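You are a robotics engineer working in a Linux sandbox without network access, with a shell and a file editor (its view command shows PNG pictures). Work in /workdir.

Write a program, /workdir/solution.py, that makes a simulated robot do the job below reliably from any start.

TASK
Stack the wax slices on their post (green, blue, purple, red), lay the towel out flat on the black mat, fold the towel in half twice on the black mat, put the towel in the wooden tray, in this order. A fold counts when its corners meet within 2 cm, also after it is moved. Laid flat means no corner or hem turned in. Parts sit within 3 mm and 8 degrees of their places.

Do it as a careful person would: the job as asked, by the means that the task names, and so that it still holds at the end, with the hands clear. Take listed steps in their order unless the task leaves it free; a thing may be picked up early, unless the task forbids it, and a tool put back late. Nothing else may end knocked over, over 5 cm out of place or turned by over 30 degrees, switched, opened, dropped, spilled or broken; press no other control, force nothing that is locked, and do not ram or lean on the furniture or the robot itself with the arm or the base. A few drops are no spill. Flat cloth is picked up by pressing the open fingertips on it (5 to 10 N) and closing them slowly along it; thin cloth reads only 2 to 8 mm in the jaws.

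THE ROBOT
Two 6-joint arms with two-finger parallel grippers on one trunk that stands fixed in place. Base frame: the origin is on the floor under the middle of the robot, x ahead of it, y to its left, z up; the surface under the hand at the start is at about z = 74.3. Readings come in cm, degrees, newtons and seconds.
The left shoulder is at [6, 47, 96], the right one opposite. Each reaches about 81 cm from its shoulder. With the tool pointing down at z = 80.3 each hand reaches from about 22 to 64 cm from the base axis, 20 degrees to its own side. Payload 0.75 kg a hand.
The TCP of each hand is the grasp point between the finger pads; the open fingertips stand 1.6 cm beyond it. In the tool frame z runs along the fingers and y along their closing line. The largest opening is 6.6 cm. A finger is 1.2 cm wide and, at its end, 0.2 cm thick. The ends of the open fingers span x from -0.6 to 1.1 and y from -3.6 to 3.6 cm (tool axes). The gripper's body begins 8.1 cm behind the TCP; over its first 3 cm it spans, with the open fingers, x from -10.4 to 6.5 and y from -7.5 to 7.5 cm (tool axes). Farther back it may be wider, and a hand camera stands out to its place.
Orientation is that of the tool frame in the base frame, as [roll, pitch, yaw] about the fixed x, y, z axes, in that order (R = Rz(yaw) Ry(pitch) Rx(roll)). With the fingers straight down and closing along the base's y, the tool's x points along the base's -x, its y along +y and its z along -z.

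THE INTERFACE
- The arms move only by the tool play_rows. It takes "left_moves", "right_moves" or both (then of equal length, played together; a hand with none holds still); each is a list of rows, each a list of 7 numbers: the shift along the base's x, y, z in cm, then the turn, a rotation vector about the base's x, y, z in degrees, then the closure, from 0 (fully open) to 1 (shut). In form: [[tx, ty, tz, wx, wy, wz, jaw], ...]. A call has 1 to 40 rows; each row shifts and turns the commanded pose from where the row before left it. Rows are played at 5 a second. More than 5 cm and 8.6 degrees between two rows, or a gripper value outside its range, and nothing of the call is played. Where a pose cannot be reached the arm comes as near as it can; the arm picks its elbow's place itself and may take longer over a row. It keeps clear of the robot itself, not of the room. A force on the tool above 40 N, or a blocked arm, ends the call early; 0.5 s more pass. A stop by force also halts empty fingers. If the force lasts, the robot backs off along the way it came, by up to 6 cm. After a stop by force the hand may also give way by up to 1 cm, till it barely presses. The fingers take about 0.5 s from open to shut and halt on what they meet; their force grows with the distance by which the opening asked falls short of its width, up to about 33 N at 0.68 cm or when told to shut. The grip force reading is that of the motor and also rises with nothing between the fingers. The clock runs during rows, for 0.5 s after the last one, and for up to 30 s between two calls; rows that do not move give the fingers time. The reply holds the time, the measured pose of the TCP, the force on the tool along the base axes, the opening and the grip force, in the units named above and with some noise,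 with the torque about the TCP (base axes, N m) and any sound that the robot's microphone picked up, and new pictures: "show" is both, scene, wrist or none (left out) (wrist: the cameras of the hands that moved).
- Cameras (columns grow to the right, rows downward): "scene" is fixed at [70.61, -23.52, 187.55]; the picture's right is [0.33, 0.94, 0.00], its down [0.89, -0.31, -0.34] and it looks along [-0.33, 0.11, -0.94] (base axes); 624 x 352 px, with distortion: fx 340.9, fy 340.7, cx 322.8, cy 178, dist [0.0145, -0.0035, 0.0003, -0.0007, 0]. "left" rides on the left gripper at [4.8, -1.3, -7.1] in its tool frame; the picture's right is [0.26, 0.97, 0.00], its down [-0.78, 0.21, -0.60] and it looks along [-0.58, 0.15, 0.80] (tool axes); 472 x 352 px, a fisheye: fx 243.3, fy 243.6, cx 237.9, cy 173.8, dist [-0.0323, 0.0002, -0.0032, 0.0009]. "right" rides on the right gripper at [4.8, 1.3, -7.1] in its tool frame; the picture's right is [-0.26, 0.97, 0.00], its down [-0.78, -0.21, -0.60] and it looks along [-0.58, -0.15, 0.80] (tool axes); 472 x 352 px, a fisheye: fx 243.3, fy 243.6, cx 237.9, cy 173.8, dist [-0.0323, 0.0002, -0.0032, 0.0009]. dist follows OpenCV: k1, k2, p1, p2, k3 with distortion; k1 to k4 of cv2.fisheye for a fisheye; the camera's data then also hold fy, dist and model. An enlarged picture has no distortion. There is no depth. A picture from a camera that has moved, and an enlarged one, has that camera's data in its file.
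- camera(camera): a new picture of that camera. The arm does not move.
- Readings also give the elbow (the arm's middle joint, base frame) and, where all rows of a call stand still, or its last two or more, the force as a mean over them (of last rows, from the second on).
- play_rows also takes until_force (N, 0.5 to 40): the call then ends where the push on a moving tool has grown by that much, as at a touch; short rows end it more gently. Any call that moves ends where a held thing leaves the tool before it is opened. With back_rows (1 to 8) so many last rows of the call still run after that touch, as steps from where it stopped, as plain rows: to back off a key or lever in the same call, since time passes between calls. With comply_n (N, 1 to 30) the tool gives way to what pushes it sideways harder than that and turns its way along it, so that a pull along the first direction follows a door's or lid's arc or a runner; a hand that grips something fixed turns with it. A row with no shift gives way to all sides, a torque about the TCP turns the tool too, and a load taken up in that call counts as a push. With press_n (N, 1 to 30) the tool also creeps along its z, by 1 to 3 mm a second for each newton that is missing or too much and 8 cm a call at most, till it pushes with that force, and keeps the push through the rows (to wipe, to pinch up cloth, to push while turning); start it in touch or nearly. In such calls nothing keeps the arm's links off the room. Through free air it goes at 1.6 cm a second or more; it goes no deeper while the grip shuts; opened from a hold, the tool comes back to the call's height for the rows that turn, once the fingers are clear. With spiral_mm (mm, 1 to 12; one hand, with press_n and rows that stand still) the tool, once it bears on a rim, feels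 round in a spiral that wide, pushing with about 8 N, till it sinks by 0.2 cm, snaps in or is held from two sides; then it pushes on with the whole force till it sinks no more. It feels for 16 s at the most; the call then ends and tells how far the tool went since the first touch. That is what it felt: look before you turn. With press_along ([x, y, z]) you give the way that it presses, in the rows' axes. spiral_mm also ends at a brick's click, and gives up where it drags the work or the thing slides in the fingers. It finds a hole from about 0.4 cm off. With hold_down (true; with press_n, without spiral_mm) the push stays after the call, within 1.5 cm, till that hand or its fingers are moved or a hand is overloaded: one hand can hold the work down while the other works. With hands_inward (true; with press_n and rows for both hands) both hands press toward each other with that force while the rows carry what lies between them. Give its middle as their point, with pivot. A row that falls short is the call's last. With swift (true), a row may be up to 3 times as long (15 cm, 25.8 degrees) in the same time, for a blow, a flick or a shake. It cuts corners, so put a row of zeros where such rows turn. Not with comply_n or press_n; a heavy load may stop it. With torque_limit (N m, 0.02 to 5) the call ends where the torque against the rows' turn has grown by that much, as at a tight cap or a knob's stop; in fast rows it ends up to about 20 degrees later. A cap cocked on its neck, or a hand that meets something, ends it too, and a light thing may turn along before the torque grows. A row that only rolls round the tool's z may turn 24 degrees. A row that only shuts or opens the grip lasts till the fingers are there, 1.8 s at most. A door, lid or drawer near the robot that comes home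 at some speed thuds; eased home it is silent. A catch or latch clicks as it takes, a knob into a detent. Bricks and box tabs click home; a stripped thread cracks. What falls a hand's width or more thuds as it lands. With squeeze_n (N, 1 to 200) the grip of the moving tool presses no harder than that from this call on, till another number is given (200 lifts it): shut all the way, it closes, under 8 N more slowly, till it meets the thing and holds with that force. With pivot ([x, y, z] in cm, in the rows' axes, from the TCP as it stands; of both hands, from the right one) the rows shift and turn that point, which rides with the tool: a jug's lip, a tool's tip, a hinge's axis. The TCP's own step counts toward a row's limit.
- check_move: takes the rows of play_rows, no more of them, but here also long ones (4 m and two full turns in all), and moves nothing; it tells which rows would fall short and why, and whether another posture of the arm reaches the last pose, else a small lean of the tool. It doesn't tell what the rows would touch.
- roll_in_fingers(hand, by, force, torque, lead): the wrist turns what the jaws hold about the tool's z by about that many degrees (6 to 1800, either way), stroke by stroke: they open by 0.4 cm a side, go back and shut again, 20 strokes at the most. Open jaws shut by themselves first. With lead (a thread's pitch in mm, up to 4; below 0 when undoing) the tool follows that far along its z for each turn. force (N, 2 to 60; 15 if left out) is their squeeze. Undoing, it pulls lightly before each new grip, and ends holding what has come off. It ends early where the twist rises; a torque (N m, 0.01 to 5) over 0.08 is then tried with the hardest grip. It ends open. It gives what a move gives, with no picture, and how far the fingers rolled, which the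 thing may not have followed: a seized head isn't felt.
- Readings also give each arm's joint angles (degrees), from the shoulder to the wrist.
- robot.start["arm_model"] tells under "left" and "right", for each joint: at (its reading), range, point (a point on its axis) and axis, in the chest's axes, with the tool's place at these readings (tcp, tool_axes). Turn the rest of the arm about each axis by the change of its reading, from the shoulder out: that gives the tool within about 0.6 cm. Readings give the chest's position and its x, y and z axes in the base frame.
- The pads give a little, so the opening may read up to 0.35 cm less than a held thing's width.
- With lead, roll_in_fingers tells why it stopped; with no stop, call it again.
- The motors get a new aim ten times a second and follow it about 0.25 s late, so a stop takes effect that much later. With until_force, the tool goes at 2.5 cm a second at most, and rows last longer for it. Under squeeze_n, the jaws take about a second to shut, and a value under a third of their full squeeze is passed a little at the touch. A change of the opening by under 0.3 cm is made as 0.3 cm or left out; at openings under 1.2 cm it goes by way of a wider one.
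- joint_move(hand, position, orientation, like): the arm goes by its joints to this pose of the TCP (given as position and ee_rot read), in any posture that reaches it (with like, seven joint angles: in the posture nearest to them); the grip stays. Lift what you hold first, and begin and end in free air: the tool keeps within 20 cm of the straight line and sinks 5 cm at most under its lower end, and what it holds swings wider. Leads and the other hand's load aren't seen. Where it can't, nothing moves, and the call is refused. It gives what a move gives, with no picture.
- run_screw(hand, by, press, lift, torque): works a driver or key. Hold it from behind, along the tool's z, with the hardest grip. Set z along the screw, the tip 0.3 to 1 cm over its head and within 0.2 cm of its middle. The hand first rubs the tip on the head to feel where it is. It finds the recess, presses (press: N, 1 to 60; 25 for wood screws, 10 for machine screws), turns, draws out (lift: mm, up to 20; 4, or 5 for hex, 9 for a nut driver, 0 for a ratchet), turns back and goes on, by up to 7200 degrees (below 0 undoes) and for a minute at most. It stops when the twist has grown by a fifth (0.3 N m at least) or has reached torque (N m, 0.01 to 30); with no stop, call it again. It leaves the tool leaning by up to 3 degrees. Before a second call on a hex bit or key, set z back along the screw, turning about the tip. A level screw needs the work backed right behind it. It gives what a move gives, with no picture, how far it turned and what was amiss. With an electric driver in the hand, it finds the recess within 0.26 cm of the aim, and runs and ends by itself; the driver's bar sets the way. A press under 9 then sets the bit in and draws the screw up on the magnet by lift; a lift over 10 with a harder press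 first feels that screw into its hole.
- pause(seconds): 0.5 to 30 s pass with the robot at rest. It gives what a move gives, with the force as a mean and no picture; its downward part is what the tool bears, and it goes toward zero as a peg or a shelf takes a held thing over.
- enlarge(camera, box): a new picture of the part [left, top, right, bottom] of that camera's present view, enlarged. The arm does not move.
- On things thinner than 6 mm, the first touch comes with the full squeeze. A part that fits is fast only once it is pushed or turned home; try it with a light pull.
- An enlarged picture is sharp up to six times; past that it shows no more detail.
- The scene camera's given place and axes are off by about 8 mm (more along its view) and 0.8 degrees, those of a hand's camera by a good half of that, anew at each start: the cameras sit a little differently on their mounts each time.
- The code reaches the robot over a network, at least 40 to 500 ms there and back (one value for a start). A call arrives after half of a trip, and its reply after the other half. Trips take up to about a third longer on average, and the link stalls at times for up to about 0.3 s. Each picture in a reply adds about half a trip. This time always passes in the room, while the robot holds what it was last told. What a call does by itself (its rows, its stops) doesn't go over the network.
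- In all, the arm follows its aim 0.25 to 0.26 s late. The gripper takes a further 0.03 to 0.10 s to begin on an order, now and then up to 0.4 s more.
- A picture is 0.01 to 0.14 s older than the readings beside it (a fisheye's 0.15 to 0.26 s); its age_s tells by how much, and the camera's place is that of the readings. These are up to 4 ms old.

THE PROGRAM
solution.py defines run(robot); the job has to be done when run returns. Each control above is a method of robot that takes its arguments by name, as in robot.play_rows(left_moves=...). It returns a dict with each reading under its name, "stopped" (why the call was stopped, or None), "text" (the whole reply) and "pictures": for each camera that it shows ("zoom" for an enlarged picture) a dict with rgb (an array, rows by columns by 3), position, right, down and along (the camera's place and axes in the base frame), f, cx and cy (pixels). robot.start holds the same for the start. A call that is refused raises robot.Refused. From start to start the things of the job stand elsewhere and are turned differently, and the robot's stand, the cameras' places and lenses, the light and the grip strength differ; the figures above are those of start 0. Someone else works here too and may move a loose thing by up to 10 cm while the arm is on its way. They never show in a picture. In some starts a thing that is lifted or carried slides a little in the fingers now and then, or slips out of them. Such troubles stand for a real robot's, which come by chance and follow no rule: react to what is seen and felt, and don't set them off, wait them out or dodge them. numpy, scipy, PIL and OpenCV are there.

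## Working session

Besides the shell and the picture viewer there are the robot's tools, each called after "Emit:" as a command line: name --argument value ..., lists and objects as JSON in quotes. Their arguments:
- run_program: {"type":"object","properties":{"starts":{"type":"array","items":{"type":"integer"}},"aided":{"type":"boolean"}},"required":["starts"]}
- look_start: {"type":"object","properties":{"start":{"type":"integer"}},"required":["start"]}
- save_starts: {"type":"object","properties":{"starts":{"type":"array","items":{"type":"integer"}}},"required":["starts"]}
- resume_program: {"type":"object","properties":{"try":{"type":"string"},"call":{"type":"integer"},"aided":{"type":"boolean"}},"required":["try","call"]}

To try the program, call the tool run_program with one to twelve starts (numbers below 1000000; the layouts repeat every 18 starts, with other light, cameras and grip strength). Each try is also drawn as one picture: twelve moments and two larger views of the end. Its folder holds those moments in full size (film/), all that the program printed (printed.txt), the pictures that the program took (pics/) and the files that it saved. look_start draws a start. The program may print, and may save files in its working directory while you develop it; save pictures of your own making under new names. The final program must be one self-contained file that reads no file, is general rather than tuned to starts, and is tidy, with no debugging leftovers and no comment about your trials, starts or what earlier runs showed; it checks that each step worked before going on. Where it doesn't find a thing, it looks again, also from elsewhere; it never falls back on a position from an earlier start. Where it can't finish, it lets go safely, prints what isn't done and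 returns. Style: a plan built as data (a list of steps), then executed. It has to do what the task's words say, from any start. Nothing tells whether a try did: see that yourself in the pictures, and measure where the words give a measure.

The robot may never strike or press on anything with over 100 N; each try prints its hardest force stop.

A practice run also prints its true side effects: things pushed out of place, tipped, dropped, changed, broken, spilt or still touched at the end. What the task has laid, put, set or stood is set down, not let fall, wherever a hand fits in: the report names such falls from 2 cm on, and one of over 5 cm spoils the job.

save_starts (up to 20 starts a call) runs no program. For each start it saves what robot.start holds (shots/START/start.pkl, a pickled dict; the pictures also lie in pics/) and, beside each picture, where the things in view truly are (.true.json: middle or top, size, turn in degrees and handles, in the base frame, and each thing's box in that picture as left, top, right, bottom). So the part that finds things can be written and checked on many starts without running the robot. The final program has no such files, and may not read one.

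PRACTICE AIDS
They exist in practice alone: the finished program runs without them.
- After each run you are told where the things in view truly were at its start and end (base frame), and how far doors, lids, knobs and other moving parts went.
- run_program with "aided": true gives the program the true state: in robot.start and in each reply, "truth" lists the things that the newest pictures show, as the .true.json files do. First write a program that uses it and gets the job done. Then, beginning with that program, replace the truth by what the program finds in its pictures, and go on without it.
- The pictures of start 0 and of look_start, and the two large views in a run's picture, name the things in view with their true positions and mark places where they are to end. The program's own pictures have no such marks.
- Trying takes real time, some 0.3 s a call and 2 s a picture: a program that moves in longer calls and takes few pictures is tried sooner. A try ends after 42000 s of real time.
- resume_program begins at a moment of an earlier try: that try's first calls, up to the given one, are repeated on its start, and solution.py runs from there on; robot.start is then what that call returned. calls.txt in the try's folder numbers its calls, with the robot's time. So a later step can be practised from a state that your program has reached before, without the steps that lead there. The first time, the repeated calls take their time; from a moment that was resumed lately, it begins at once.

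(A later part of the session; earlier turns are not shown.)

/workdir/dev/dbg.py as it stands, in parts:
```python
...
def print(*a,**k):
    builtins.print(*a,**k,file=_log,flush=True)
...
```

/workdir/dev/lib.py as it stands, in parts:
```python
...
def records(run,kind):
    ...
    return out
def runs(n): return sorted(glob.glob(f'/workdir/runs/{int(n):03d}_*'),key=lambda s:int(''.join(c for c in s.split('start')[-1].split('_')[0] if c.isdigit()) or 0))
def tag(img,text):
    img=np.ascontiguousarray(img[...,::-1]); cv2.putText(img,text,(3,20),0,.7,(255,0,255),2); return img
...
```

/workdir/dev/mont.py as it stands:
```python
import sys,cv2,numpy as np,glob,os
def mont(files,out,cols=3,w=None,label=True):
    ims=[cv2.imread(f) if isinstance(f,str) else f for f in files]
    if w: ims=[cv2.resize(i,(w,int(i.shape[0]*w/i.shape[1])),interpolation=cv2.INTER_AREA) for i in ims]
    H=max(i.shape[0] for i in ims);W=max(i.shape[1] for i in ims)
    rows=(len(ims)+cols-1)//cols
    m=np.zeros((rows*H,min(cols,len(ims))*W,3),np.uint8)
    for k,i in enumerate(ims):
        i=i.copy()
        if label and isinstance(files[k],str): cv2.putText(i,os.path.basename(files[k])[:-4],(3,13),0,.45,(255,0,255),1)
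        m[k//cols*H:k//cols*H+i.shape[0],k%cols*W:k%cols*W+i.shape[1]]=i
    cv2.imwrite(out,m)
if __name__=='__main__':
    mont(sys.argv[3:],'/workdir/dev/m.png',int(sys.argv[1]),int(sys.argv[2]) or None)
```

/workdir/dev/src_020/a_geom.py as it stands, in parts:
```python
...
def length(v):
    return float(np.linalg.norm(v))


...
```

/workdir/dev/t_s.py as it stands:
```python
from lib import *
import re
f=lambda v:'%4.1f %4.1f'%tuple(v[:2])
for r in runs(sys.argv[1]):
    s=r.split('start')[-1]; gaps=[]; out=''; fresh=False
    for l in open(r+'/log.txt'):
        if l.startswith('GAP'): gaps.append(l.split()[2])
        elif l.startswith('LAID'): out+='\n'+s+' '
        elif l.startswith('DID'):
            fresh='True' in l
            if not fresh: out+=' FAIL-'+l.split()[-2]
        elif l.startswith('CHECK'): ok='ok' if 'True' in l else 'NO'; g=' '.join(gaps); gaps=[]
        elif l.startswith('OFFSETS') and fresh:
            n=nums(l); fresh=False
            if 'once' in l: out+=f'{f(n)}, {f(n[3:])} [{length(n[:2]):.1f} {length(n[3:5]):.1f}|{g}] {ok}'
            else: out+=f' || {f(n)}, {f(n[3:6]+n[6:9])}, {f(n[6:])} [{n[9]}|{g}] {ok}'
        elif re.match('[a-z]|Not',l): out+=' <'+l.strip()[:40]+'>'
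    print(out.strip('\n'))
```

Emit:
run_program --starts '[54,55,57,58,61,63,65,66,68,69,70,71]' --aided true

```text
start 54: the program ran to its end; ended at 1385 s after 864 calls; force stops 0; side effects: none; picture: runs/020_start54/film.png
truly, at the start (base frame, cm): stepped ring post middle [26.9, 22.3, 78.7], turned 158.0 degrees; wax ring slice middle [36.7, 22.1, 74.6], turned -35.0 degrees; wax ring slice middle [36.1, 31.9, 74.6], turned -65.0 degrees; wax ring slice middle [40.1, 39.3, 74.6], turned 171.0 degrees; wax ring slice middle [28.0, 38.2, 74.6], turned -97.0 degrees; towel middle [58.0, 34.2, 76.0], its own corners [[52.7, 45.3, 78.3], [48.8, 29.0, 79.6], [64.9, 23.2, 78.2], [69.0, 41.7, 74.7]], 38% lying open; black mat top [48.5, -5.0, 74.3], turned -90.0 degrees; wooden tray top [48.5, -46.0, 74.5], turned -98.0 degrees; washing tub middle [58.2, 34.2, 76.5], turned -101.0 degrees
truly, at the end (base frame, cm): stepped ring post middle [30.6, 29.5, 78.7], turned 159.0 degrees; wax ring slice middle [30.6, 29.5, 76.1], turned -29.0 degrees; wax ring slice middle [30.6, 29.5, 77.9], turned -112.0 degrees; wax ring slice middle [30.6, 29.5, 79.7], turned 149.0 degrees; wax ring slice middle [30.6, 29.5, 81.5], turned -141.0 degrees; towel middle [46.1, -46.7, 75.8], its own corners [[40.0, -38.5, 75.4], [39.8, -37.8, 74.9], [39.2, -38.5, 76.5], [40.2, -37.4, 76.0]], 30% lying open; black mat top [48.5, -5.0, 74.3], turned -90.0 degrees; wooden tray top [48.4, -46.6, 74.5], turned -98.0 degrees; wooden tray middle [48.4, -46.6, 75.2], turned -98.0 degrees; red tape gun middle [44.9, 78.5, 76.9], turned 10.0 degrees

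start 55: the program ran to its end; ended at 717 s after 493 calls; force stops 0; side effects: none; picture: runs/020_start55/film.png
truly, at the start (base frame, cm): stepped ring post middle [40.6, 28.2, 78.7], turned 93.0 degrees; wax ring slice middle [38.7, 52.4, 74.6], turned 159.0 degrees; wax ring slice middle [34.0, 38.8, 74.6], turned -140.0 degrees; wax ring slice middle [35.9, 46.5, 74.6], turned 55.0 degrees; wax ring slice middle [42.6, 42.0, 74.6], turned 164.0 degrees; towel middle [65.2, 38.6, 76.0], its own corners [[54.7, 45.0, 78.3], [60.4, 29.2, 79.6], [77.0, 33.1, 78.2], [70.4, 50.8, 74.7]], 38% lying open; black mat top [53.5, 0.0, 74.3], turned -90.0 degrees; wooden tray top [47.7, -40.9, 74.5], turned -100.0 degrees; washing tub middle [65.4, 38.7, 76.5], turned -68.0 degrees
truly, at the end (base frame, cm): stepped ring post middle [41.2, 28.6, 78.7], turned 92.0 degrees; wax ring slice middle [41.2, 28.6, 76.1], turned 136.0 degrees; wax ring slice middle [41.2, 28.7, 77.9], turned -165.0 degrees; wax ring slice middle [41.1, 28.6, 79.7], turned 20.0 degrees; wax ring slice middle [41.2, 28.6, 81.5], turned 141.0 degrees; towel middle [44.3, -41.3, 75.8], its own corners [[38.8, -32.0, 76.2], [37.9, -33.2, 77.4], [39.0, -32.4, 74.8], [38.3, -31.7, 75.3]], 28% lying open; black mat top [53.5, 0.0, 74.3], turned -90.0 degrees; wooden tray top [47.7, -41.3, 74.5], turned -100.0 degrees; wooden tray middle [47.7, -41.3, 75.2], turned -100.0 degrees; red tape gun middle [49.9, 83.5, 76.9], turned 10.0 degrees

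start 57: the program ran to its end; ended at 393 s after 290 calls; force stops 0; side effects: none; picture: runs/020_start57/film.png
truly, at the start (base frame, cm): stepped ring post middle [32.0, 20.3, 78.7], turned -123.0 degrees; wax ring slice middle [38.8, 35.0, 74.6], turned -143.0 degrees; wax ring slice middle [27.4, 40.7, 74.6], turned -116.0 degrees; wax ring slice middle [30.6, 34.8, 74.6], turned -62.0 degrees; wax ring slice middle [34.6, 29.0, 74.6], turned 113.0 degrees; towel middle [55.2, 28.1, 76.0], its own corners [[49.0, 38.7, 78.3], [46.4, 22.2, 79.6], [62.8, 17.6, 78.2], [65.6, 36.4, 74.7]], 38% lying open; black mat top [48.5, -10.0, 74.3], turned -90.0 degrees; wooden tray top [40.7, -48.4, 74.5], turned -76.0 degrees; washing tub middle [55.4, 28.1, 76.5], turned -97.0 degrees
truly, at the end (base frame, cm): stepped ring post middle [32.1, 20.1, 78.7], turned -124.0 degrees; wax ring slice middle [32.0, 20.1, 76.1], turned -170.0 degrees; wax ring slice middle [32.1, 20.0, 77.9], turned -150.0 degrees; wax ring slice middle [32.0, 20.1, 79.7], turned -87.0 degrees; wax ring slice middle [32.0, 20.1, 81.5], turned 99.0 degrees; towel middle [42.5, -48.7, 75.8], its own corners [[33.2, -42.3, 75.1], [33.4, -43.2, 74.8], [33.7, -43.1, 76.7], [33.0, -43.2, 76.2]], 28% lying open; black mat top [48.5, -10.0, 74.3], turned -90.0 degrees; wooden tray top [40.8, -48.5, 74.5], turned -76.0 degrees; wooden tray middle [40.8, -48.5, 75.2], turned -76.0 degrees; red tape gun middle [44.9, 73.5, 76.9], turned 10.0 degrees

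start 58: the program ran to its end; ended at 2479 s after 1445 calls; force stops 0; side effects: none; picture: runs/020_start58/film.png
truly, at the start (base frame, cm): stepped ring post middle [40.0, 40.4, 78.7], turned -20.0 degrees; wax ring slice middle [43.8, 26.2, 74.6], turned 172.0 degrees; wax ring slice middle [38.8, 30.9, 74.6], turned 81.0 degrees; wax ring slice middle [45.0, 51.4, 74.6], turned 156.0 degrees; wax ring slice middle [36.3, 51.6, 74.6], turned -17.0 degrees; towel middle [61.9, 37.8, 76.0], its own corners [[57.5, 49.3, 78.3], [52.3, 33.4, 79.6], [67.8, 26.2, 78.2], [73.5, 44.3, 74.7]], 38% lying open; black mat top [53.5, 0.0, 74.3], turned -90.0 degrees; wooden tray top [46.9, -40.7, 74.5], turned -82.0 degrees; washing tub middle [62.1, 37.8, 76.5], turned -106.0 degrees
truly, at the end (base frame, cm): stepped ring post middle [40.3, 40.5, 78.7], turned -20.0 degrees; wax ring slice middle [40.3, 40.5, 76.1], turned -154.0 degrees; wax ring slice middle [40.3, 40.5, 77.9], turned 80.0 degrees; wax ring slice middle [40.4, 40.5, 79.7], turned 127.0 degrees; wax ring slice middle [40.4, 40.5, 81.5], turned -35.0 degrees; towel middle [48.9, -2.1, 74.6], its own corners [[34.7, 16.2, 75.1], [62.0, 16.4, 75.0], [63.1, -18.4, 74.8], [35.0, -19.5, 74.7]], 99% lying open; black mat top [53.5, 0.0, 74.3], turned -90.0 degrees; wooden tray top [46.9, -40.7, 74.5], turned -82.0 degrees; wooden tray middle [46.9, -40.7, 75.2], turned -82.0 degrees; red tape gun middle [49.9, 83.5, 76.9], turned 10.0 degrees

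start 61: the program ran to its end; ended at 1536 s after 765 calls; force stops 0; side effects: none; picture: runs/020_start61/film.png
truly, at the start (base frame, cm): stepped ring post middle [28.7, 19.1, 78.7], turned -78.0 degrees; wax ring slice middle [34.4, 41.5, 74.6], turned 149.0 degrees; wax ring slice middle [37.3, 30.6, 74.6], turned -170.0 degrees; wax ring slice middle [31.5, 33.7, 74.6], turned -9.0 degrees; wax ring slice middle [39.7, 22.0, 74.6], turned -68.0 degrees; towel middle [56.2, 27.8, 76.0], its own corners [[50.4, 38.6, 78.3], [47.3, 22.2, 79.6], [63.5, 17.1, 78.2], [66.9, 35.7, 74.7]], 38% lying open; black mat top [48.5, -10.0, 74.3], turned -90.0 degrees; wooden tray top [53.3, -49.6, 74.5], turned -71.0 degrees; washing tub middle [56.4, 27.8, 76.5], turned -99.0 degrees
truly, at the end (base frame, cm): stepped ring post middle [28.6, 19.1, 78.7], turned -78.0 degrees; wax ring slice middle [28.6, 19.1, 76.1], turned 108.0 degrees; wax ring slice middle [28.6, 19.1, 77.9], turned 166.0 degrees; wax ring slice middle [28.6, 19.1, 79.7], turned -34.0 degrees; wax ring slice middle [28.6, 19.1, 81.5], turned -113.0 degrees; towel middle [52.3, -50.5, 75.8], its own corners [[43.2, -44.9, 75.3], [43.3, -44.5, 74.8], [43.5, -45.1, 76.5], [43.3, -43.9, 75.8]], 27% lying open; black mat top [48.5, -10.0, 74.3], turned -90.0 degrees; wooden tray top [53.7, -50.4, 74.5], turned -71.0 degrees; red tape gun middle [44.9, 73.5, 76.9], turned 10.0 degrees; wooden tray middle [53.7, -50.4, 75.2], turned -71.0 degrees

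start 63: the program ran to its end; ended at 1028 s after 586 calls; force stops 0; side effects: none; picture: runs/020_start63/film.png
truly, at the start (base frame, cm): stepped ring post middle [30.8, 18.9, 78.7], turned -132.0 degrees; wax ring slice middle [38.1, 30.1, 74.6], turned -156.0 degrees; wax ring slice middle [30.9, 28.8, 74.6], turned 58.0 degrees; wax ring slice middle [34.5, 39.4, 74.6], turned 14.0 degrees; wax ring slice middle [27.7, 34.8, 74.6], turned 117.0 degrees; towel middle [55.3, 30.0, 76.0], its own corners [[49.2, 40.7, 78.3], [46.4, 24.2, 79.6], [62.8, 19.4, 78.2], [65.8, 38.1, 74.7]], 38% lying open; black mat top [48.5, -10.0, 74.3], turned -90.0 degrees; wooden tray top [46.7, -50.5, 74.5], turned -104.0 degrees; washing tub middle [55.5, 30.0, 76.5], turned -98.0 degrees
truly, at the end (base frame, cm): stepped ring post middle [31.0, 18.7, 78.7], turned -132.0 degrees; wax ring slice middle [30.9, 18.7, 76.1], turned -178.0 degrees; wax ring slice middle [31.0, 18.7, 77.9], turned 26.0 degrees; wax ring slice middle [30.9, 18.7, 79.7], turned -18.0 degrees; wax ring slice middle [31.0, 18.7, 81.5], turned 92.0 degrees; towel middle [43.5, -50.5, 75.7], its own corners [[38.6, -40.6, 74.9], [39.1, -40.7, 75.4], [39.3, -40.2, 76.0], [38.9, -41.1, 76.7]], 28% lying open; black mat top [48.5, -10.0, 74.3], turned -90.0 degrees; wooden tray top [46.6, -51.0, 74.5], turned -104.0 degrees; wooden tray middle [46.6, -51.0, 75.2], turned -104.0 degrees; red tape gun middle [44.9, 73.5, 76.9], turned 10.0 degrees

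start 65: the program ran to its end; ended at 1003 s after 591 calls; force stops 1, the hardest at 44 N; side effects: none; picture: runs/020_start65/film.png
truly, at the start (base frame, cm): stepped ring post middle [45.0, 28.4, 78.7], turned -83.0 degrees; wax ring slice middle [49.3, 47.6, 74.6], turned 131.0 degrees; wax ring slice middle [41.1, 38.4, 74.6], turned 164.0 degrees; wax ring slice middle [38.9, 48.8, 74.6], turned 139.0 degrees; wax ring slice middle [46.8, 40.9, 74.6], turned -125.0 degrees; towel middle [67.8, 37.3, 76.0], its own corners [[59.1, 46.0, 78.3], [60.8, 29.3, 79.6], [77.9, 29.1, 78.2], [75.7, 47.9, 74.7]], 38% lying open; black mat top [58.5, 0.0, 74.3], turned -90.0 degrees; wooden tray top [56.6, -41.0, 74.5], turned -77.0 degrees; washing tub middle [68.0, 37.3, 76.5], turned -82.0 degrees
truly, at the end (base frame, cm): stepped ring post middle [44.9, 28.4, 78.7], turned -83.0 degrees; wax ring slice middle [45.0, 28.4, 76.1], turned 110.0 degrees; wax ring slice middle [44.9, 28.4, 77.9], turned 139.0 degrees; wax ring slice middle [44.9, 28.4, 79.7], turned 110.0 degrees; wax ring slice middle [44.9, 28.4, 81.5], turned -142.0 degrees; towel middle [54.5, -42.2, 75.8], its own corners [[45.9, -36.3, 75.4], [45.2, -36.6, 74.9], [45.2, -36.5, 76.6], [45.9, -35.6, 75.9]], 28% lying open; black mat top [58.5, 0.0, 74.3], turned -90.0 degrees; wooden tray top [56.7, -41.4, 74.5], turned -77.0 degrees; wooden tray middle [56.7, -41.4, 75.2], turned -77.0 degrees; red tape gun middle [54.9, 83.5, 76.9], turned 10.0 degrees

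start 66: the program ran to its end; ended at 1322 s after 869 calls; force stops 1, the hardest at 40 N; side effects: none; picture: runs/020_start66/film.png
truly, at the start (base frame, cm): stepped ring post middle [36.3, 28.0, 78.7], turned -175.0 degrees; wax ring slice middle [27.2, 33.0, 74.6], turned -53.0 degrees; wax ring slice middle [35.0, 47.9, 74.6], turned 92.0 degrees; wax ring slice middle [39.7, 42.5, 74.6], turned 22.0 degrees; wax ring slice middle [32.7, 37.5, 74.6], turned -105.0 degrees; towel middle [57.5, 39.6, 76.0], its own corners [[49.4, 48.9, 78.3], [50.0, 32.2, 79.6], [66.9, 30.7, 78.2], [66.2, 49.6, 74.7]], 37% lying open; black mat top [48.5, 0.0, 74.3], turned -90.0 degrees; wooden tray top [49.8, -36.2, 74.5], turned -94.0 degrees; washing tub middle [57.7, 39.6, 76.5], turned -86.0 degrees
truly, at the end (base frame, cm): stepped ring post middle [36.4, 28.2, 78.7], turned -175.0 degrees; wax ring slice middle [36.4, 28.2, 76.1], turned 13.0 degrees; wax ring slice middle [36.4, 28.2, 77.9], turned 58.0 degrees; wax ring slice middle [36.4, 28.2, 79.7], turned -3.0 degrees; wax ring slice middle [36.4, 28.2, 81.5], turned -133.0 degrees; towel middle [46.6, -38.6, 75.8], its own corners [[39.3, -30.5, 75.9], [38.3, -31.6, 76.7], [39.3, -31.0, 74.8], [39.6, -30.7, 75.3]], 26% lying open; black mat top [48.5, 0.0, 74.3], turned -90.0 degrees; wooden tray top [49.7, -39.5, 74.5], turned -95.0 degrees; wooden tray middle [49.7, -39.5, 75.2], turned -95.0 degrees; red tape gun middle [44.9, 83.5, 76.9], turned 10.0 degrees; washing tub middle [57.7, 39.6, 76.5], turned -86.0 degrees

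start 68: the program ran to its end; ended at 1361 s after 725 calls; force stops 0; side effects: none; picture: runs/020_start68/film.png
truly, at the start (base frame, cm): stepped ring post middle [30.1, 27.6, 78.7], turned -84.0 degrees; wax ring slice middle [36.7, 51.0, 74.6], turned 111.0 degrees; wax ring slice middle [32.5, 42.2, 74.6], turned -163.0 degrees; wax ring slice middle [28.0, 36.2, 74.6], turned -120.0 degrees; wax ring slice middle [40.9, 40.5, 74.6], turned 52.0 degrees; towel middle [61.8, 37.5, 76.0], its own corners [[52.5, 45.5, 78.3], [55.4, 29.0, 79.6], [72.5, 30.1, 78.2], [69.0, 48.7, 74.7]], 38% lying open; black mat top [48.5, 0.0, 74.3], turned -90.0 degrees; wooden tray top [39.5, -39.7, 74.5], turned -97.0 degrees; washing tub middle [62.0, 37.5, 76.5], turned -78.0 degrees
truly, at the end (base frame, cm): stepped ring post middle [30.2, 27.7, 78.7], turned -84.0 degrees; wax ring slice middle [30.3, 27.7, 76.1], turned 65.0 degrees; wax ring slice middle [30.2, 27.7, 77.9], turned 167.0 degrees; wax ring slice middle [30.2, 27.7, 79.7], turned -176.0 degrees; wax ring slice middle [30.2, 27.7, 81.5], turned 24.0 degrees; towel middle [37.9, -40.3, 75.9], its own corners [[31.9, -31.6, 75.3], [31.7, -31.9, 74.8], [31.5, -31.8, 76.5], [31.6, -31.3, 75.9]], 27% lying open; black mat top [48.5, 0.0, 74.3], turned -90.0 degrees; wooden tray top [39.5, -39.9, 74.5], turned -97.0 degrees; wooden tray middle [39.5, -39.9, 75.2], turned -97.0 degrees; red tape gun middle [44.9, 83.5, 76.9], turned 10.0 degrees

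start 69: the program ran to its end; ended at 508 s after 326 calls; force stops 0; side effects: none; picture: runs/020_start69/film.png
truly, at the start (base frame, cm): stepped ring post middle [35.2, 34.8, 78.7], turned -65.0 degrees; wax ring slice middle [43.6, 48.1, 74.6], turned 179.0 degrees; wax ring slice middle [26.7, 52.5, 74.6], turned 118.0 degrees; wax ring slice middle [36.7, 44.1, 74.6], turned -74.0 degrees; wax ring slice middle [33.7, 52.2, 74.6], turned 143.0 degrees; towel middle [59.0, 37.5, 76.0], its own corners [[52.7, 48.1, 78.3], [50.3, 31.5, 79.6], [66.8, 27.1, 78.2], [69.3, 45.9, 74.7]], 37% lying open; black mat top [48.5, 0.0, 74.3], turned -90.0 degrees; wooden tray top [49.9, -40.8, 74.5], turned -81.0 degrees; washing tub middle [59.2, 37.5, 76.5], turned -96.0 degrees
truly, at the end (base frame, cm): stepped ring post middle [35.1, 34.9, 78.7], turned -65.0 degrees; wax ring slice middle [35.1, 34.9, 76.1], turned 155.0 degrees; wax ring slice middle [35.1, 34.9, 77.9], turned 84.0 degrees; wax ring slice middle [35.1, 35.0, 79.7], turned -95.0 degrees; wax ring slice middle [35.1, 34.9, 81.5], turned 113.0 degrees; towel middle [46.4, -41.6, 75.8], its own corners [[37.7, -35.4, 74.8], [38.2, -35.2, 75.4], [38.2, -33.8, 75.7], [37.8, -35.5, 76.7]], 28% lying open; black mat top [48.5, 0.0, 74.3], turned -90.0 degrees; wooden tray top [50.0, -41.2, 74.5], turned -81.0 degrees; wooden tray middle [50.0, -41.2, 75.2], turned -81.0 degrees; red tape gun middle [44.9, 83.5, 76.9], turned 10.0 degrees

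start 70: the program ran to its end; ended at 1881 s after 993 calls; force stops 10, the hardest at 64 N; side effects: none; picture: runs/020_start70/film.png
truly, at the start (base frame, cm): stepped ring post middle [35.2, 14.2, 78.7], turned -106.0 degrees; wax ring slice middle [30.7, 31.7, 74.6], turned 166.0 degrees; wax ring slice middle [37.5, 30.2, 74.6], turned -95.0 degrees; wax ring slice middle [36.8, 23.6, 74.6], turned 153.0 degrees; wax ring slice middle [29.4, 23.0, 74.6], turned -16.0 degrees; towel middle [62.5, 21.3, 76.0], its own corners [[54.7, 30.8, 78.3], [54.8, 14.1, 79.6], [71.7, 12.2, 78.2], [71.5, 31.1, 74.7]], 38% lying open; black mat top [48.5, -15.0, 74.3], turned -90.0 degrees; wooden tray top [41.0, -54.2, 74.5], turned -84.0 degrees; washing tub middle [62.7, 21.3, 76.5], turned -88.0 degrees
truly, at the end (base frame, cm): stepped ring post middle [35.1, 14.4, 78.7], turned -106.0 degrees; wax ring slice middle [35.1, 14.4, 76.1], turned 148.0 degrees; wax ring slice middle [35.1, 14.4, 77.9], turned -119.0 degrees; wax ring slice middle [35.1, 14.5, 79.7], turned 113.0 degrees; wax ring slice middle [35.1, 14.4, 81.5], turned -79.0 degrees; towel middle [41.0, -55.2, 75.9], its own corners [[32.7, -47.7, 75.3], [33.7, -47.9, 74.8], [33.5, -48.6, 77.2], [32.9, -47.8, 76.5]], 27% lying open; black mat top [48.5, -15.0, 74.3], turned -90.0 degrees; wooden tray top [40.7, -55.1, 74.5], turned -83.0 degrees; wooden tray middle [40.7, -55.1, 75.2], turned -83.0 degrees; red tape gun middle [44.9, 68.5, 76.9], turned 10.0 degrees; washing tub middle [59.4, -53.2, 78.1], turned 80.0 degrees
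truly, parts that move: white carton right bottom flap turns from 90 (shut) to 0 (open) degrees: -0 at the start, -0 to -0 on the way, -0 at the end; white carton back bottom flap turns from 90 (shut) to 0 (open) degrees: 0 at the start, 0 to 0 on the way, 0 at the end; white carton right wall turns from 90 (shut) to 0 (open) degrees: 2 at the start, 2 to 2 on the way, 2 at the end; white carton back wall turns from 90 (shut) to 0 (open) degrees: 178 at the start, 178 to 178 on the way, 178 at the end

start 71: the program ran to its end; ended at 724 s after 412 calls; force stops 0; side effects: none; picture: runs/020_start71/film.png
truly, at the start (base frame, cm): stepped ring post middle [32.5, 19.4, 78.7], turned -94.0 degrees; wax ring slice middle [38.4, 30.3, 74.6], turned -107.0 degrees; wax ring slice middle [29.6, 42.2, 74.6], turned -106.0 degrees; wax ring slice middle [32.3, 26.9, 74.6], turned -93.0 degrees; wax ring slice middle [31.4, 33.5, 74.6], turned 43.0 degrees; towel middle [60.5, 28.3, 76.0], its own corners [[52.1, 37.2, 78.3], [53.3, 20.5, 79.6], [70.3, 19.8, 78.2], [68.8, 38.6, 74.7]], 38% lying open; black mat top [48.5, -10.0, 74.3], turned -90.0 degrees; wooden tray top [46.2, -49.3, 74.5], turned -79.0 degrees; washing tub middle [60.7, 28.3, 76.5], turned -84.0 degrees
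truly, at the end (base frame, cm): stepped ring post middle [32.8, 19.2, 78.7], turned -95.0 degrees; wax ring slice middle [32.8, 19.2, 76.1], turned -126.0 degrees; wax ring slice middle [32.8, 19.3, 77.9], turned -142.0 degrees; wax ring slice middle [32.7, 19.2, 79.7], turned 121.0 degrees; wax ring slice middle [32.7, 19.2, 81.5], turned 27.0 degrees; towel middle [44.7, -50.3, 75.8], its own corners [[36.6, -44.2, 74.8], [35.7, -43.9, 75.7], [35.9, -43.5, 76.1], [36.0, -44.6, 76.8]], 28% lying open; black mat top [48.5, -10.0, 74.3], turned -90.0 degrees; wooden tray top [46.3, -49.7, 74.5], turned -79.0 degrees; wooden tray middle [46.3, -49.7, 75.2], turned -79.0 degrees; red tape gun middle [44.9, 73.5, 76.9], turned 10.0 degrees
truly, parts that move: white carton right bottom flap turns from 90 (shut) to 0 (open) degrees: -0 at the start, -0 to -0 on the way, -0 at the end; white carton right wall turns from 90 (shut) to 0 (open) degrees: 2 at the start, 2 to 2 on the way, 2 at the end
```

```bash
cd /workdir/dev; python3 t_s.py 20; grep -n "passed its limit" ../runs/020_*/log.txt | cut -c1-130; sed -i "s/019_start16/020_start70/; s/stepped ring post/washing tub/" t16.py; cat > t16.py <<'E'
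from lib import *
for run,name in (('020_start70','washing tub'),('020_start66','wooden tray'),('020_start54','stepped ring post')):
  last=None
  for r in records('/workdir/runs/'+run,'view'):
    o=r['truth'].get(name,{}); c=o.get('centre') or o.get('top')
    if c and (last is None or length(np.subtract(c,last)[:2])>.25): print(run,r['n'],r['arm'],r['by'],c,o.get('yaw')); last=c
E
python3 -W ignore t16.py
```

```text
54 -1.6 -0.6, -1.0  1.4 [1.7 1.7|1.8 1.81] ok FAIL-again
54 -0.5  0.4, -0.3  1.2 [0.6 1.2|1.03 1.2] ok FAIL-again || -0.3  0.0,  0.4  0.3,  0.6 -0.6 [1.1|1.2] ok ||  0.0  0.3,  0.9  1.0,  0.7 -1.0 [2.0|2.14] NO
54  0.8  0.5,  0.1  1.7 [0.9 1.7|0.97 1.74] ok ||  1.1 -0.3,  1.3  1.8,  0.6  0.2 [2.2|2.36] NO
54  0.0 -1.1, -0.3  1.7 [1.1 1.7|0.99 1.71] ok ||  0.3 -0.6,  0.8  0.8,  0.6 -0.5 [1.5|1.43] ok ||  0.2 -0.7,  0.4  0.4, -0.6 -0.7 [1.5|1.51] ok
55 -0.3 -0.4, -1.5  0.4 [0.5 1.6|0.59 1.66] ok ||  0.4 -1.1,  0.2  0.6,  1.1 -1.2 [2.0|2.27] NO
55 -0.9  1.0, -0.3  1.6 [1.3 1.6|0.99 1.78] ok FAIL-again || -0.9  0.2, -0.2  0.1, -0.9 -0.5 [1.0|0.95] ok || -0.7  0.7, -0.2  0.4, -1.1 -0.8 [1.6|1.68] ok
57  0.0 -0.2, -0.9  1.3 [0.2 1.6|0.24 1.61] ok ||  0.1  0.8, -0.4 -0.2,  0.9 -0.1 [1.3|1.34] ok || -0.2  0.9, -0.4  0.0,  0.3  0.1 [0.9|1.12] ok
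58 -1.2  0.6, -3.3  1.7 [1.3 3.7|1.52 3.85] NO
58 -0.6 -0.2, -2.0  3.0 [0.6 3.6|0.76 3.69] NO
58  0.5 -1.1, -0.6  2.2 [1.2 2.3|1.31 2.34] NO
58 -0.5  0.5, -1.9  1.6 [0.7 2.5|1.17 2.66] NO
58 -0.3 -0.4,  0.2  1.0 [0.5 1.0|0.54 1.19] ok FAIL-again ||  0.0 -1.3,  0.7  1.0,  0.0 -2.1 [3.2|3.31] NO
58 -0.9  1.4, -2.2  2.5 [1.7 3.3|1.22 3.38] NO
58  0.3  0.5,  0.4  1.6 [0.6 1.6|0.71 1.77] ok ||  0.5 -0.3,  0.8  1.6,  0.4  0.3 [1.9|2.42] NO
58  1.9 -0.2,  0.6  1.2 [1.9 1.3|1.95 1.38] NO
58  <Not done: lay the towel out flat, fold t>
61 -0.6 -0.1,  0.8  1.3 [0.6 1.5|0.85 1.29] ok || -0.5  0.1,  0.4 -0.1, -0.1 -0.9 [1.1|1.37] ok || -0.3  0.2,  0.4  0.4, -0.6 -1.1 [1.8|1.93] NO
61  0.1 -0.4,  0.5  0.9 [0.4 1.0|1.22 1.05] ok ||  0.5 -0.3,  1.0  1.0,  0.0 -0.1 [1.5|2.05] NO
61 -0.8  0.4, -0.8  0.9 [0.9 1.2|1.11 1.31] ok || -0.7 -0.3, -0.2  0.8,  0.9 -0.2 [1.6|2.08] NO
61 -0.9 -0.2, -0.5  1.2 [0.9 1.3|0.99 1.27] ok || -0.5 -0.5, -0.1  0.6,  0.4 -0.7 [1.4|1.43] ok || -0.1 -0.4,  0.0  0.6,  0.2 -0.6 [1.2|1.12] ok
63  0.5  0.3, -0.8  1.1 [0.6 1.4|1.12 1.32] ok FAIL-again FAIL-again || -0.5 -1.7,  0.2  1.0, -0.4 -2.0 [3.1|3.07] NO
63  0.3 -0.1, -0.5  1.2 [0.3 1.3|0.34 1.32] ok ||  0.4 -0.2,  0.1 -0.2,  0.6 -0.3 [0.7|0.62] ok ||  0.5 -0.1,  0.7  0.4,  0.3 -0.5 [1.0|1.06] ok
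65 -2.1  0.7, -3.0  1.5 [2.2 3.4|2.18 3.39] NO
65 -3.4  3.6, -6.1 10.6 [5.0 12.2|] NO
65  0.6 -0.2,  0.3  1.5 [0.6 1.5|0.64 1.63] ok ||  1.0  0.2,  0.9  0.6,  0.9  0.2 [1.1|1.07] ok ||  0.7  0.3,  0.7  1.0,  0.0  0.1 [1.2|1.23] ok
66  1.2  0.1, -0.5  1.9 [1.2 2.0|1.25 2.01] NO
66 -0.5  0.3,  0.0  1.2 [0.6 1.2|0.0 1.22] ok FAIL-again || -0.2 -1.2,  0.1  0.0, -0.4 -1.4 [1.5|1.53] ok || -0.2 -1.1,  0.5  0.7, -0.9 -1.4 [2.5|2.53] NO
66  0.2  0.1, -0.5  1.2 [0.2 1.3|0.77 1.41] ok ||  0.6 -0.1,  0.6  1.6,  0.7  0.3 [1.7|1.79] ok ||  0.5 -0.3,  0.7  1.7,  0.0  0.3 [2.0|1.95] NO
66  0.1  0.4,  0.5  1.8 [0.4 1.9|0.39 1.82] ok ||  0.4 -0.1,  0.1  0.2, -0.4 -0.3 [0.8|0.88] ok ||  0.3  0.3,  0.0  0.5, -1.0 -0.6 [1.6|1.44] ok
68  0.0  0.3,  0.3  2.0 [0.3 2.0|0.22 2.07] NO
68  0.2 -0.6,  0.8  1.4 [0.6 1.6|0.88 1.72] ok ||  0.4 -0.6,  1.1  1.1,  0.0 -0.3 [1.8|2.04] NO
68  0.9 -0.2,  0.4  1.5 [0.9 1.6|0.89 1.71] ok ||  1.1 -0.3,  0.8  1.4,  0.5  0.0 [1.7|1.92] NO
68  0.0  0.4,  0.1  1.6 [0.4 1.6|1.24 1.59] ok ||  0.3  0.4, -0.2  0.3,  0.1 -0.4 [0.8|1.75] ok ||  0.2  0.3, -0.1  0.6, -0.2  0.1 [0.6|0.58] ok
 FAIL-slice
69  0.2 -0.3, -0.4  1.3 [0.4 1.4|0.39 1.35] ok ||  0.6  0.1,  0.6  1.1,  0.5  0.3 [1.3|1.85] ok ||  0.5  0.2,  0.5  1.6,  0.1 -0.1 [1.7|1.78] ok
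70 25.0 -9.8, -0.6  2.4 [26.9 2.5|] NO FAIL-flat FAIL-flat
70  1.0  0.0,  0.9  1.2 [1.0 1.5|1.07 1.61] ok ||  1.1  0.3,  1.4  1.1,  0.9  0.4 [1.8|1.69] ok ||  1.1  0.4,  1.4  1.6,  0.1  0.0 [2.1|2.16] NO
70 -0.8  0.2, -0.9  1.1 [0.8 1.4|1.13 1.35] ok || -0.8  0.6, -0.8  0.2,  0.2 -0.6 [1.6|1.85] ok || -1.0  0.2, -0.8  0.1, -0.2 -0.7 [1.2|1.37] ok
71 -0.1  0.9, -0.1  1.9 [0.9 1.9|0.12 2.05] NO
71 -1.7  0.0, -0.6  1.6 [1.7 1.7|1.39 1.78] ok || -1.2  0.3, -1.0  0.4, -0.8 -0.1 [1.2|0.66] ok || -0.9  0.3, -0.7  0.7, -0.6 -0.4 [1.1|1.14] ok
../runs/020_start65/log.txt:252:  #157 t=218.2 rt=1006 l n=7 at [64.25 21.71 74.8 ] f=-156 l=20 err [-0.39  1.48  0.63  0.89  2.28
../runs/020_start65/log.txt:253:  #157 t=218.2 rt=1006 r n=7 at [49.09 -5.92 74.89] f=-253 l=7 err [-0.74  0.19  0.73 -0.98 -0.11 
../runs/020_start66/log.txt:240:  #159 t=215.8 rt=889 r n=2 at [ 28.83 -25.97  75.69] f=68 l=1 err [ 0.24  0.15  1.48  0.32 -0.64 
../runs/020_start70/log.txt:583:  #349 t=652.1 rt=4076 l n=5 at [59.45  5.36 75.74] f=-31 l=33 err [-1.22  0.84 -0.89  1.16  1.37 
../runs/020_start70/log.txt:584:  #349 t=652.1 rt=4076 r n=5 at [ 42.24 -18.65  79.79] f=80 l=6 err [ 0.72 -0.75  3.15  0.28 -0.79
../runs/020_start70/log.txt:585:  #350 t=653.6 rt=4085 l n=5 at [60.11  4.94 75.97] f=-31 l=35 err [-0.54  0.4   1.63  0.75  0.94 
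../runs/020_start70/log.txt:586:  #350 t=653.6 rt=4085 r n=5 at [ 42.39 -18.52  79.82] f=80 l=6 err [ 0.91 -0.61  5.47  0.43 -1.49
../runs/020_start70/log.txt:641:  #398 t=752.5 rt=4572 l n=4 at [42.57 -4.39 76.7 ] f=-2 l=22 err [-0.74 -1.69  2.33 -0.45 -1.31 -
../runs/020_start70/log.txt:668:  #418 t=792.7 rt=4826 l n=4 at [40.86 -2.93 78.3 ] f=15 l=11 err [-0.46 -1.2   3.93 -1.55 -1.3  -
../runs/020_start70/log.txt:866:  #562 t=1089.7 rt=7066 r n=4 at [ 38.05 -24.8   79.73] f=-21 l=5 err [ 0.14 -0.22  3.07 -0.51 -0.
../runs/020_start70/log.txt:867:  #563 t=1091.0 rt=7074 r n=5 at [ 38.16 -24.76  79.75] f=-21 l=6 err [ 0.29 -0.21  5.37  0.4  -0.
../runs/020_start70/log.txt:904:  #589 t=1154.5 rt=7491 l n=4 at [55.79  4.62 76.2 ] f=-73 l=33 err [-0.06 -0.77  0.79 -1.25 -0.96
../runs/020_start70/log.txt:905:  #589 t=1154.5 rt=7491 r n=4 at [ 55.91 -28.47  78.1 ] f=48 l=30 err [ 0.04  3.08  2.67  1.87 -0.
../runs/020_start70/log.txt:986:  #647 t=1279.5 rt=8091 r n=7 at [53.84  0.19 75.1 ] f=10 l=37 err [ 0.7  -1.8   0.93 -1.57  0.76 
../runs/020_start70/log.txt:1048:  #681 t=1359.0 rt=8573 l n=7 at [55.34  6.54 74.92] f=-155 l=25 err [-1.46  3.04  1.06  7.28  6.
../runs/020_start70/log.txt:1074:  #695 t=1388.7 rt=8804 l n=5 at [56.28  3.44 76.08] f=-70 l=30 err [ 0.41  0.03  0.67 -0.92 -0.3
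../runs/020_start70/log.txt:1075:  #695 t=1388.7 rt=8804 r n=5 at [ 55.54 -26.2   78.18] f=49 l=30 err [-0.34  3.37  2.75  1.62 -0
020_start70 1 None ['calibrate', 'do', '<genexpr>'] [62.7, 21.3, 76.5] -88.0
020_start70 67 left ['first_fold', 'do', '<genexpr>'] [32.4, -8.8, 79.9] 125.0
020_start70 74 None ['look_at_mat', 'lies_flat', 'lay_flat'] [32.4, -8.5, 77.5] 136.0
020_start70 77 None ['look_at_mat', 'pick_tail', 'lay_flat'] [32.5, -8.8, 76.8] 133.0
020_start70 84 left ['<genexpr>', 'pick', 'pick_tail'] [32.2, -9.4, 76.8] 131.0
020_start70 93 None ['look_at_mat', 'lies_flat', 'lay_flat'] [33.3, -10.6, 76.8] 122.0
020_start70 123 None ['look_at_mat', 'lies_flat', 'lay_flat'] [34.1, -11.2, 76.8] 130.0
020_start70 136 None ['look_at_mat', 'pick_tail', 'lay_flat'] [34.4, -11.4, 76.8] 131.0
020_start70 138 right ['<genexpr>', 'pick', 'pick_tail'] [34.0, -10.9, 76.8] 131.0
020_start70 142 None ['look_at_mat', 'pick_tail', 'lay_flat'] [43.8, -16.7, 87.6] 116.0
020_start70 143 None ['look_at_mat', 'lies_flat', 'lay_flat'] [43.2, -17.2, 77.1] 121.0
020_start70 148 left ['<genexpr>', 'pick', 'pick_tail'] [43.5, -17.8, 76.8] 119.0
020_start70 149 None ['look_at_mat', 'lies_flat', 'lay_flat'] [45.4, -20.4, 76.8] 117.0
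020_start70 156 None ['look_at_mat', 'lies_flat', 'lay_flat'] [46.0, -21.2, 76.8] 116.0
020_start70 168 None ['look_at_mat', 'lies_flat', 'lay_flat'] [52.0, -26.9, 77.5] 115.0
020_start70 171 None ['look_at_mat', 'lies_flat', 'lay_flat'] [51.7, -27.7, 77.4] 115.0
020_start70 174 None ['look_at_mat', 'pick_tail', 'lay_flat'] [34.5, -21.5, 91.9] 27.0
020_start70 176 None ['look_at_mat', 'lies_flat', 'lay_flat'] [44.0, -34.7, 78.1] 67.0
020_start70 183 None ['look_at_mat', 'lies_flat', 'lay_flat'] [50.7, -39.3, 78.5] 95.0
020_start70 188 None ['look_at_mat', 'lies_flat', 'lay_flat'] [50.1, -43.6, 78.9] 80.0
020_start70 191 None ['look_at_mat', 'lies_flat', 'lay_flat'] [50.4, -45.3, 78.9] 71.0
020_start70 194 None ['look_at_mat', 'lies_flat', 'lay_flat'] [50.9, -48.3, 78.9] 70.0
020_start70 228 None ['look_for_tray', 'is_in_tray', 'check'] [59.3, -53.1, 78.1] 80.0
020_start66 1 None ['calibrate', 'do', '<genexpr>'] [49.8, -36.2, 75.2] -94.0
020_start66 65 None ['look_at_mat', 'lies_flat', 'lay_flat'] [49.9, -37.7, 75.2] -96.0
020_start66 173 None ['look_for_tray', 'is_in_tray', 'check'] [49.8, -38.3, 75.2] -96.0
020_start66 236 None ['look_for_tray', 'is_in_tray', 'check'] [49.8, -38.9, 75.2] -96.0
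020_start66 297 None ['look_for_tray', 'is_in_tray', 'check'] [49.7, -39.5, 75.2] -95.0
020_start54 1 None ['calibrate', 'do', '<genexpr>'] [26.9, 22.3, 78.7] 158.0
020_start54 13 left ['seat_of', 'stack', 'do'] [30.3, 30.0, 78.7] 159.0
020_start54 32 left ['seat_of', 'is_stacked', 'check'] [30.5, 29.7, 78.7] 159.0
```

View /workdir/runs/020_start70/film.png

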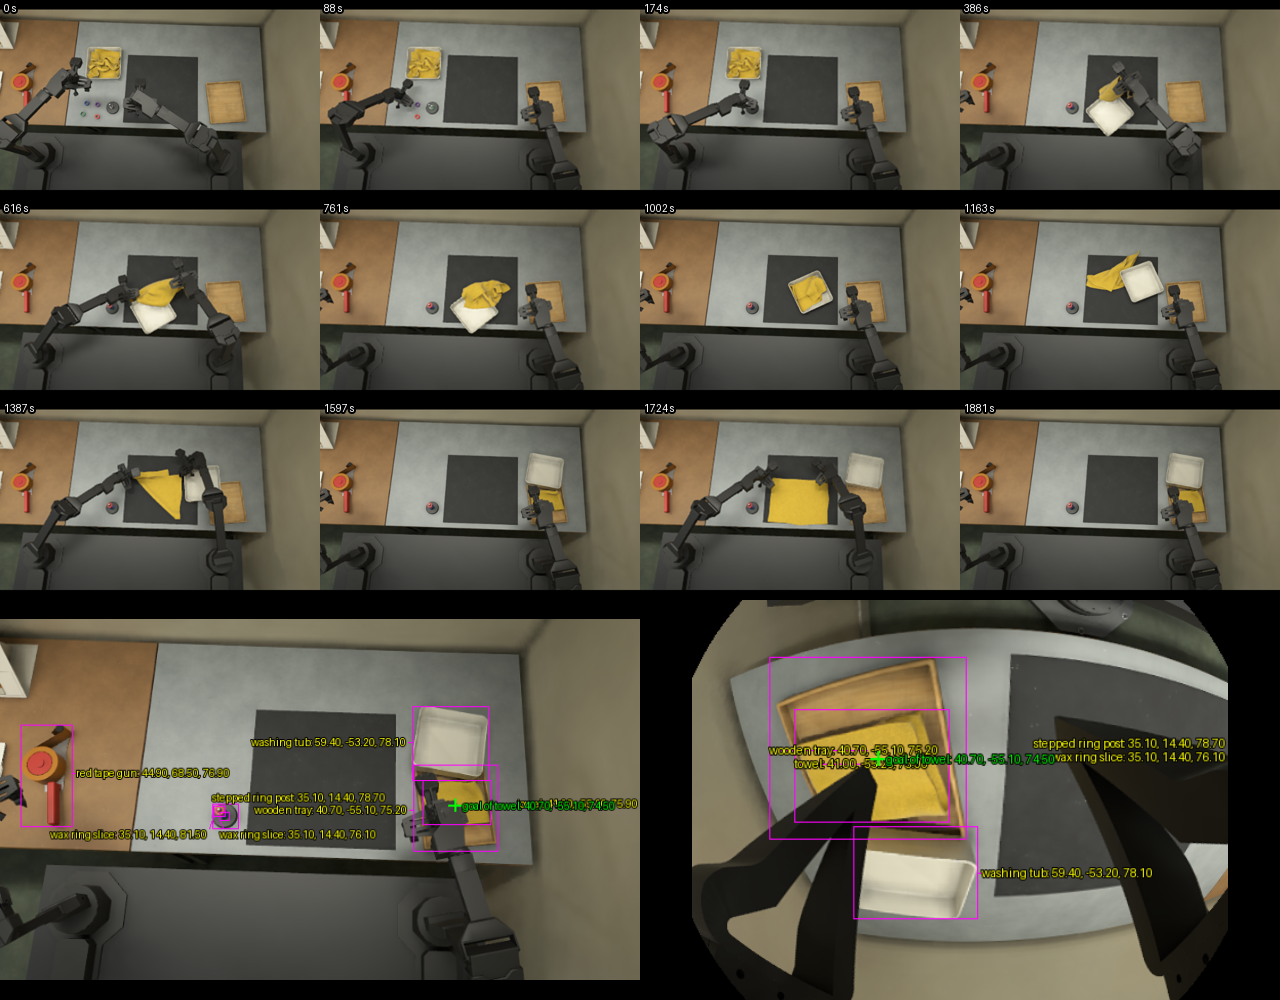

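```bash
cd /workdir/dev; n=$(grep -n "view 67 " ../runs/020_start70/log.txt | cut -d: -f1); sed -n "$((n-34)),$((n+2))p" ../runs/020_start70/log.txt | grep -v " r n=" | cut -c1-175; cat > t16.py <<'E'
from lib import *
run='/workdir/runs/020_start70'
V=[r for r in records(run,'view') if 60<=r['n']<=69]
for r in V: print(r['n'],r['arm'],r['by'],r['truth']['washing tub']['centre'])
mont([tag(r['view'].rgb,str(r['n'])) for r in V if r['arm']!='right'][-6:],'m.png',3,472)
E
python3 -W ignore t16.py
```

```text
  #169 t=272.3 rt=1296 l n=5 at [57.31  6.55 76.69] f=-71 l=28 err [ 1.4   1.94 -0.62  1.03 -0.61  1.45] F [ 4.1 -3.1  0.2] op 6.53 gf 0.1  
  #170 t=274.6 rt=1307 l n=8 at [56.76  6.69 83.81] f=-72 l=26 err [ 0.83  2.09 -2.48  2.59  1.45  1.3 ] F [ 0.8 -0.8 -4.3] op 6.58 gf 0.0  
  #171 t=278.5 rt=1315 l n=16 at [ 29.98  62.29 100.05] f=32 l=2 err [0.94 1.3  0.04 0.49 2.34 0.7 ] F [-1.2 -1.3 -3. ] op 6.58 gf 0.0  
  #172 view 63 scene [[56.2, 7.1, 74.9], [29.7, 4.5, 74.6], [30.3, -31.0, 74.9], [57.5, -28.2, 75.5]] 1.0 75.5
FLAT? [38.12 28.33] -88 964 [(30.2, -31.3, True), (58.0, -28.8, True), (56.6, 6.5, True), (30.0, 4.4, True)]
DID lay the towel out flat True
  #173 view 64 scene [[56.2, 7.1, 74.9], [29.7, 4.5, 74.6], [30.3, -31.0, 74.9], [57.5, -28.2, 75.5]] 1.0 75.5
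FLAT? [38.11 28.33] -88 964 [(30.2, -31.3, True), (58.0, -28.8, True), (56.5, 6.5, True), (30.0, 4.4, True)]
CHECK lay the towel out flat True
ABCD 1 0 3 2
LAID [[29.7, 4.5, 74.6], [56.2, 7.1, 74.9], [57.5, -28.2, 75.5], [30.3, -31.0, 74.9]] 1.0
STEP fold the towel once
  #174 t=283.4 rt=1327 l n=17 at [54.84  9.5  82.24] f=-24 l=21 err [1.37 1.75 0.01 1.74 0.85 1.27] F [ 0.8 -0.3  2.2] op 3.96 gf 0.0  
  #175 view 65 left [[56.2, 7.1, 74.9], [29.7, 4.5, 74.6], [30.3, -31.0, 74.9], [57.5, -28.2, 75.5]] 1.0 75.5
CORRECT left [56.53  6.54] [57.36  6.64]
  #176 view 66 right [[56.2, 7.1, 74.9], [29.7, 4.5, 74.6], [30.3, -31.0, 74.9], [57.5, -28.2, 75.5]] 1.0 75.5
CORRECT right [ 57.98 -28.81] [ 57.77 -28.69]
  #177 t=285.5 rt=1333 l n=4 at [56.49  6.73 76.16] f=-25 l=22 err [-0.22  0.76 -0.48  0.62  0.38  0.57] F [-9.7  9.3  3.6] op 3.98 gf 0.4  
  #178 t=286.7 rt=1340 l n=2 at [57.09  6.13 75.3 ] f=-25 l=23 err [ 0.4   0.16  0.94 -0.16 -0.41  0.28] F [-13.9  12.3  11.9] op 4.03 gf 1.2  
  #179 t=288.8 rt=1362 l n=7 at [57.66  6.77 75.24] f=-24 l=22 err [ 1.7   2.41  1.07  1.2  -0.34  1.26] F [-18.6  21.9  14.1] op 2.04 gf 30.7 {'press_n': 8, 'press_along': [0
  #180 t=290.1 rt=1376 l n=3 at [55.69  4.4  77.41] f=-26 l=21 err [-0.24  0.06 -1.26  1.37  0.62 -0.77] F [-1.  -0.4 -2.1] op 1.51 gf 30.7 {'squeeze_n': 200} 
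HOLD 0 left [-1.13 -2.31] [-0.43 -0.9 ] 1.51
HOLD 0 right [-2.47  1.69] [-0.85  0.52] 0.29
  #181 t=295.2 rt=1419 l n=22 at [33.85  3.5  77.29] f=-146 l=25 err [ 0.   -0.01  0.73  1.9   4.47  0.04] F [ 4.5 -5.9 -6.8] op 0.26 gf 30.8  
  #182 view 67 left [[56.4, -2.9, 75.1], [29.9, 4.7, 74.6], [30.8, -31.2, 74.9], [35.2, -28.2, 79.7]] 0.69 79.7
TARGET [30.03  4.43] None
  #183 view 68 right [[56.4, -2.9, 75.1], [29.9, 4.7, 74.6], [30.8, -31.2, 74.9], [35.2, -28.2, 79.7]] 0.69 79.7
60 None ['look_at_mat', 'lies_flat', 'lay_flat'] [62.7, 21.3, 76.5]
61 left ['<genexpr>', 'pick', 'lay_flat'] [62.7, 21.3, 76.5]
62 right ['<genexpr>', 'pick', 'lay_flat'] [62.7, 21.3, 76.5]
63 None ['look_at_mat', 'lies_flat', 'lay_flat'] [62.7, 21.3, 76.5]
64 None ['look_at_mat', 'lies_flat', 'check'] [62.7, 21.3, 76.5]
65 left ['<genexpr>', 'pick', 'first_fold'] [62.7, 21.3, 76.5]
66 right ['<genexpr>', 'pick', 'first_fold'] [62.7, 21.3, 76.5]
67 left ['first_fold', 'do', '<genexpr>'] [32.4, -8.8, 79.9]
68 right ['first_fold', 'do', '<genexpr>'] [32.4, -8.8, 79.9]
69 None ['look_at_mat', 'is_folded', 'check'] [32.5, -8.7, 77.6]
```

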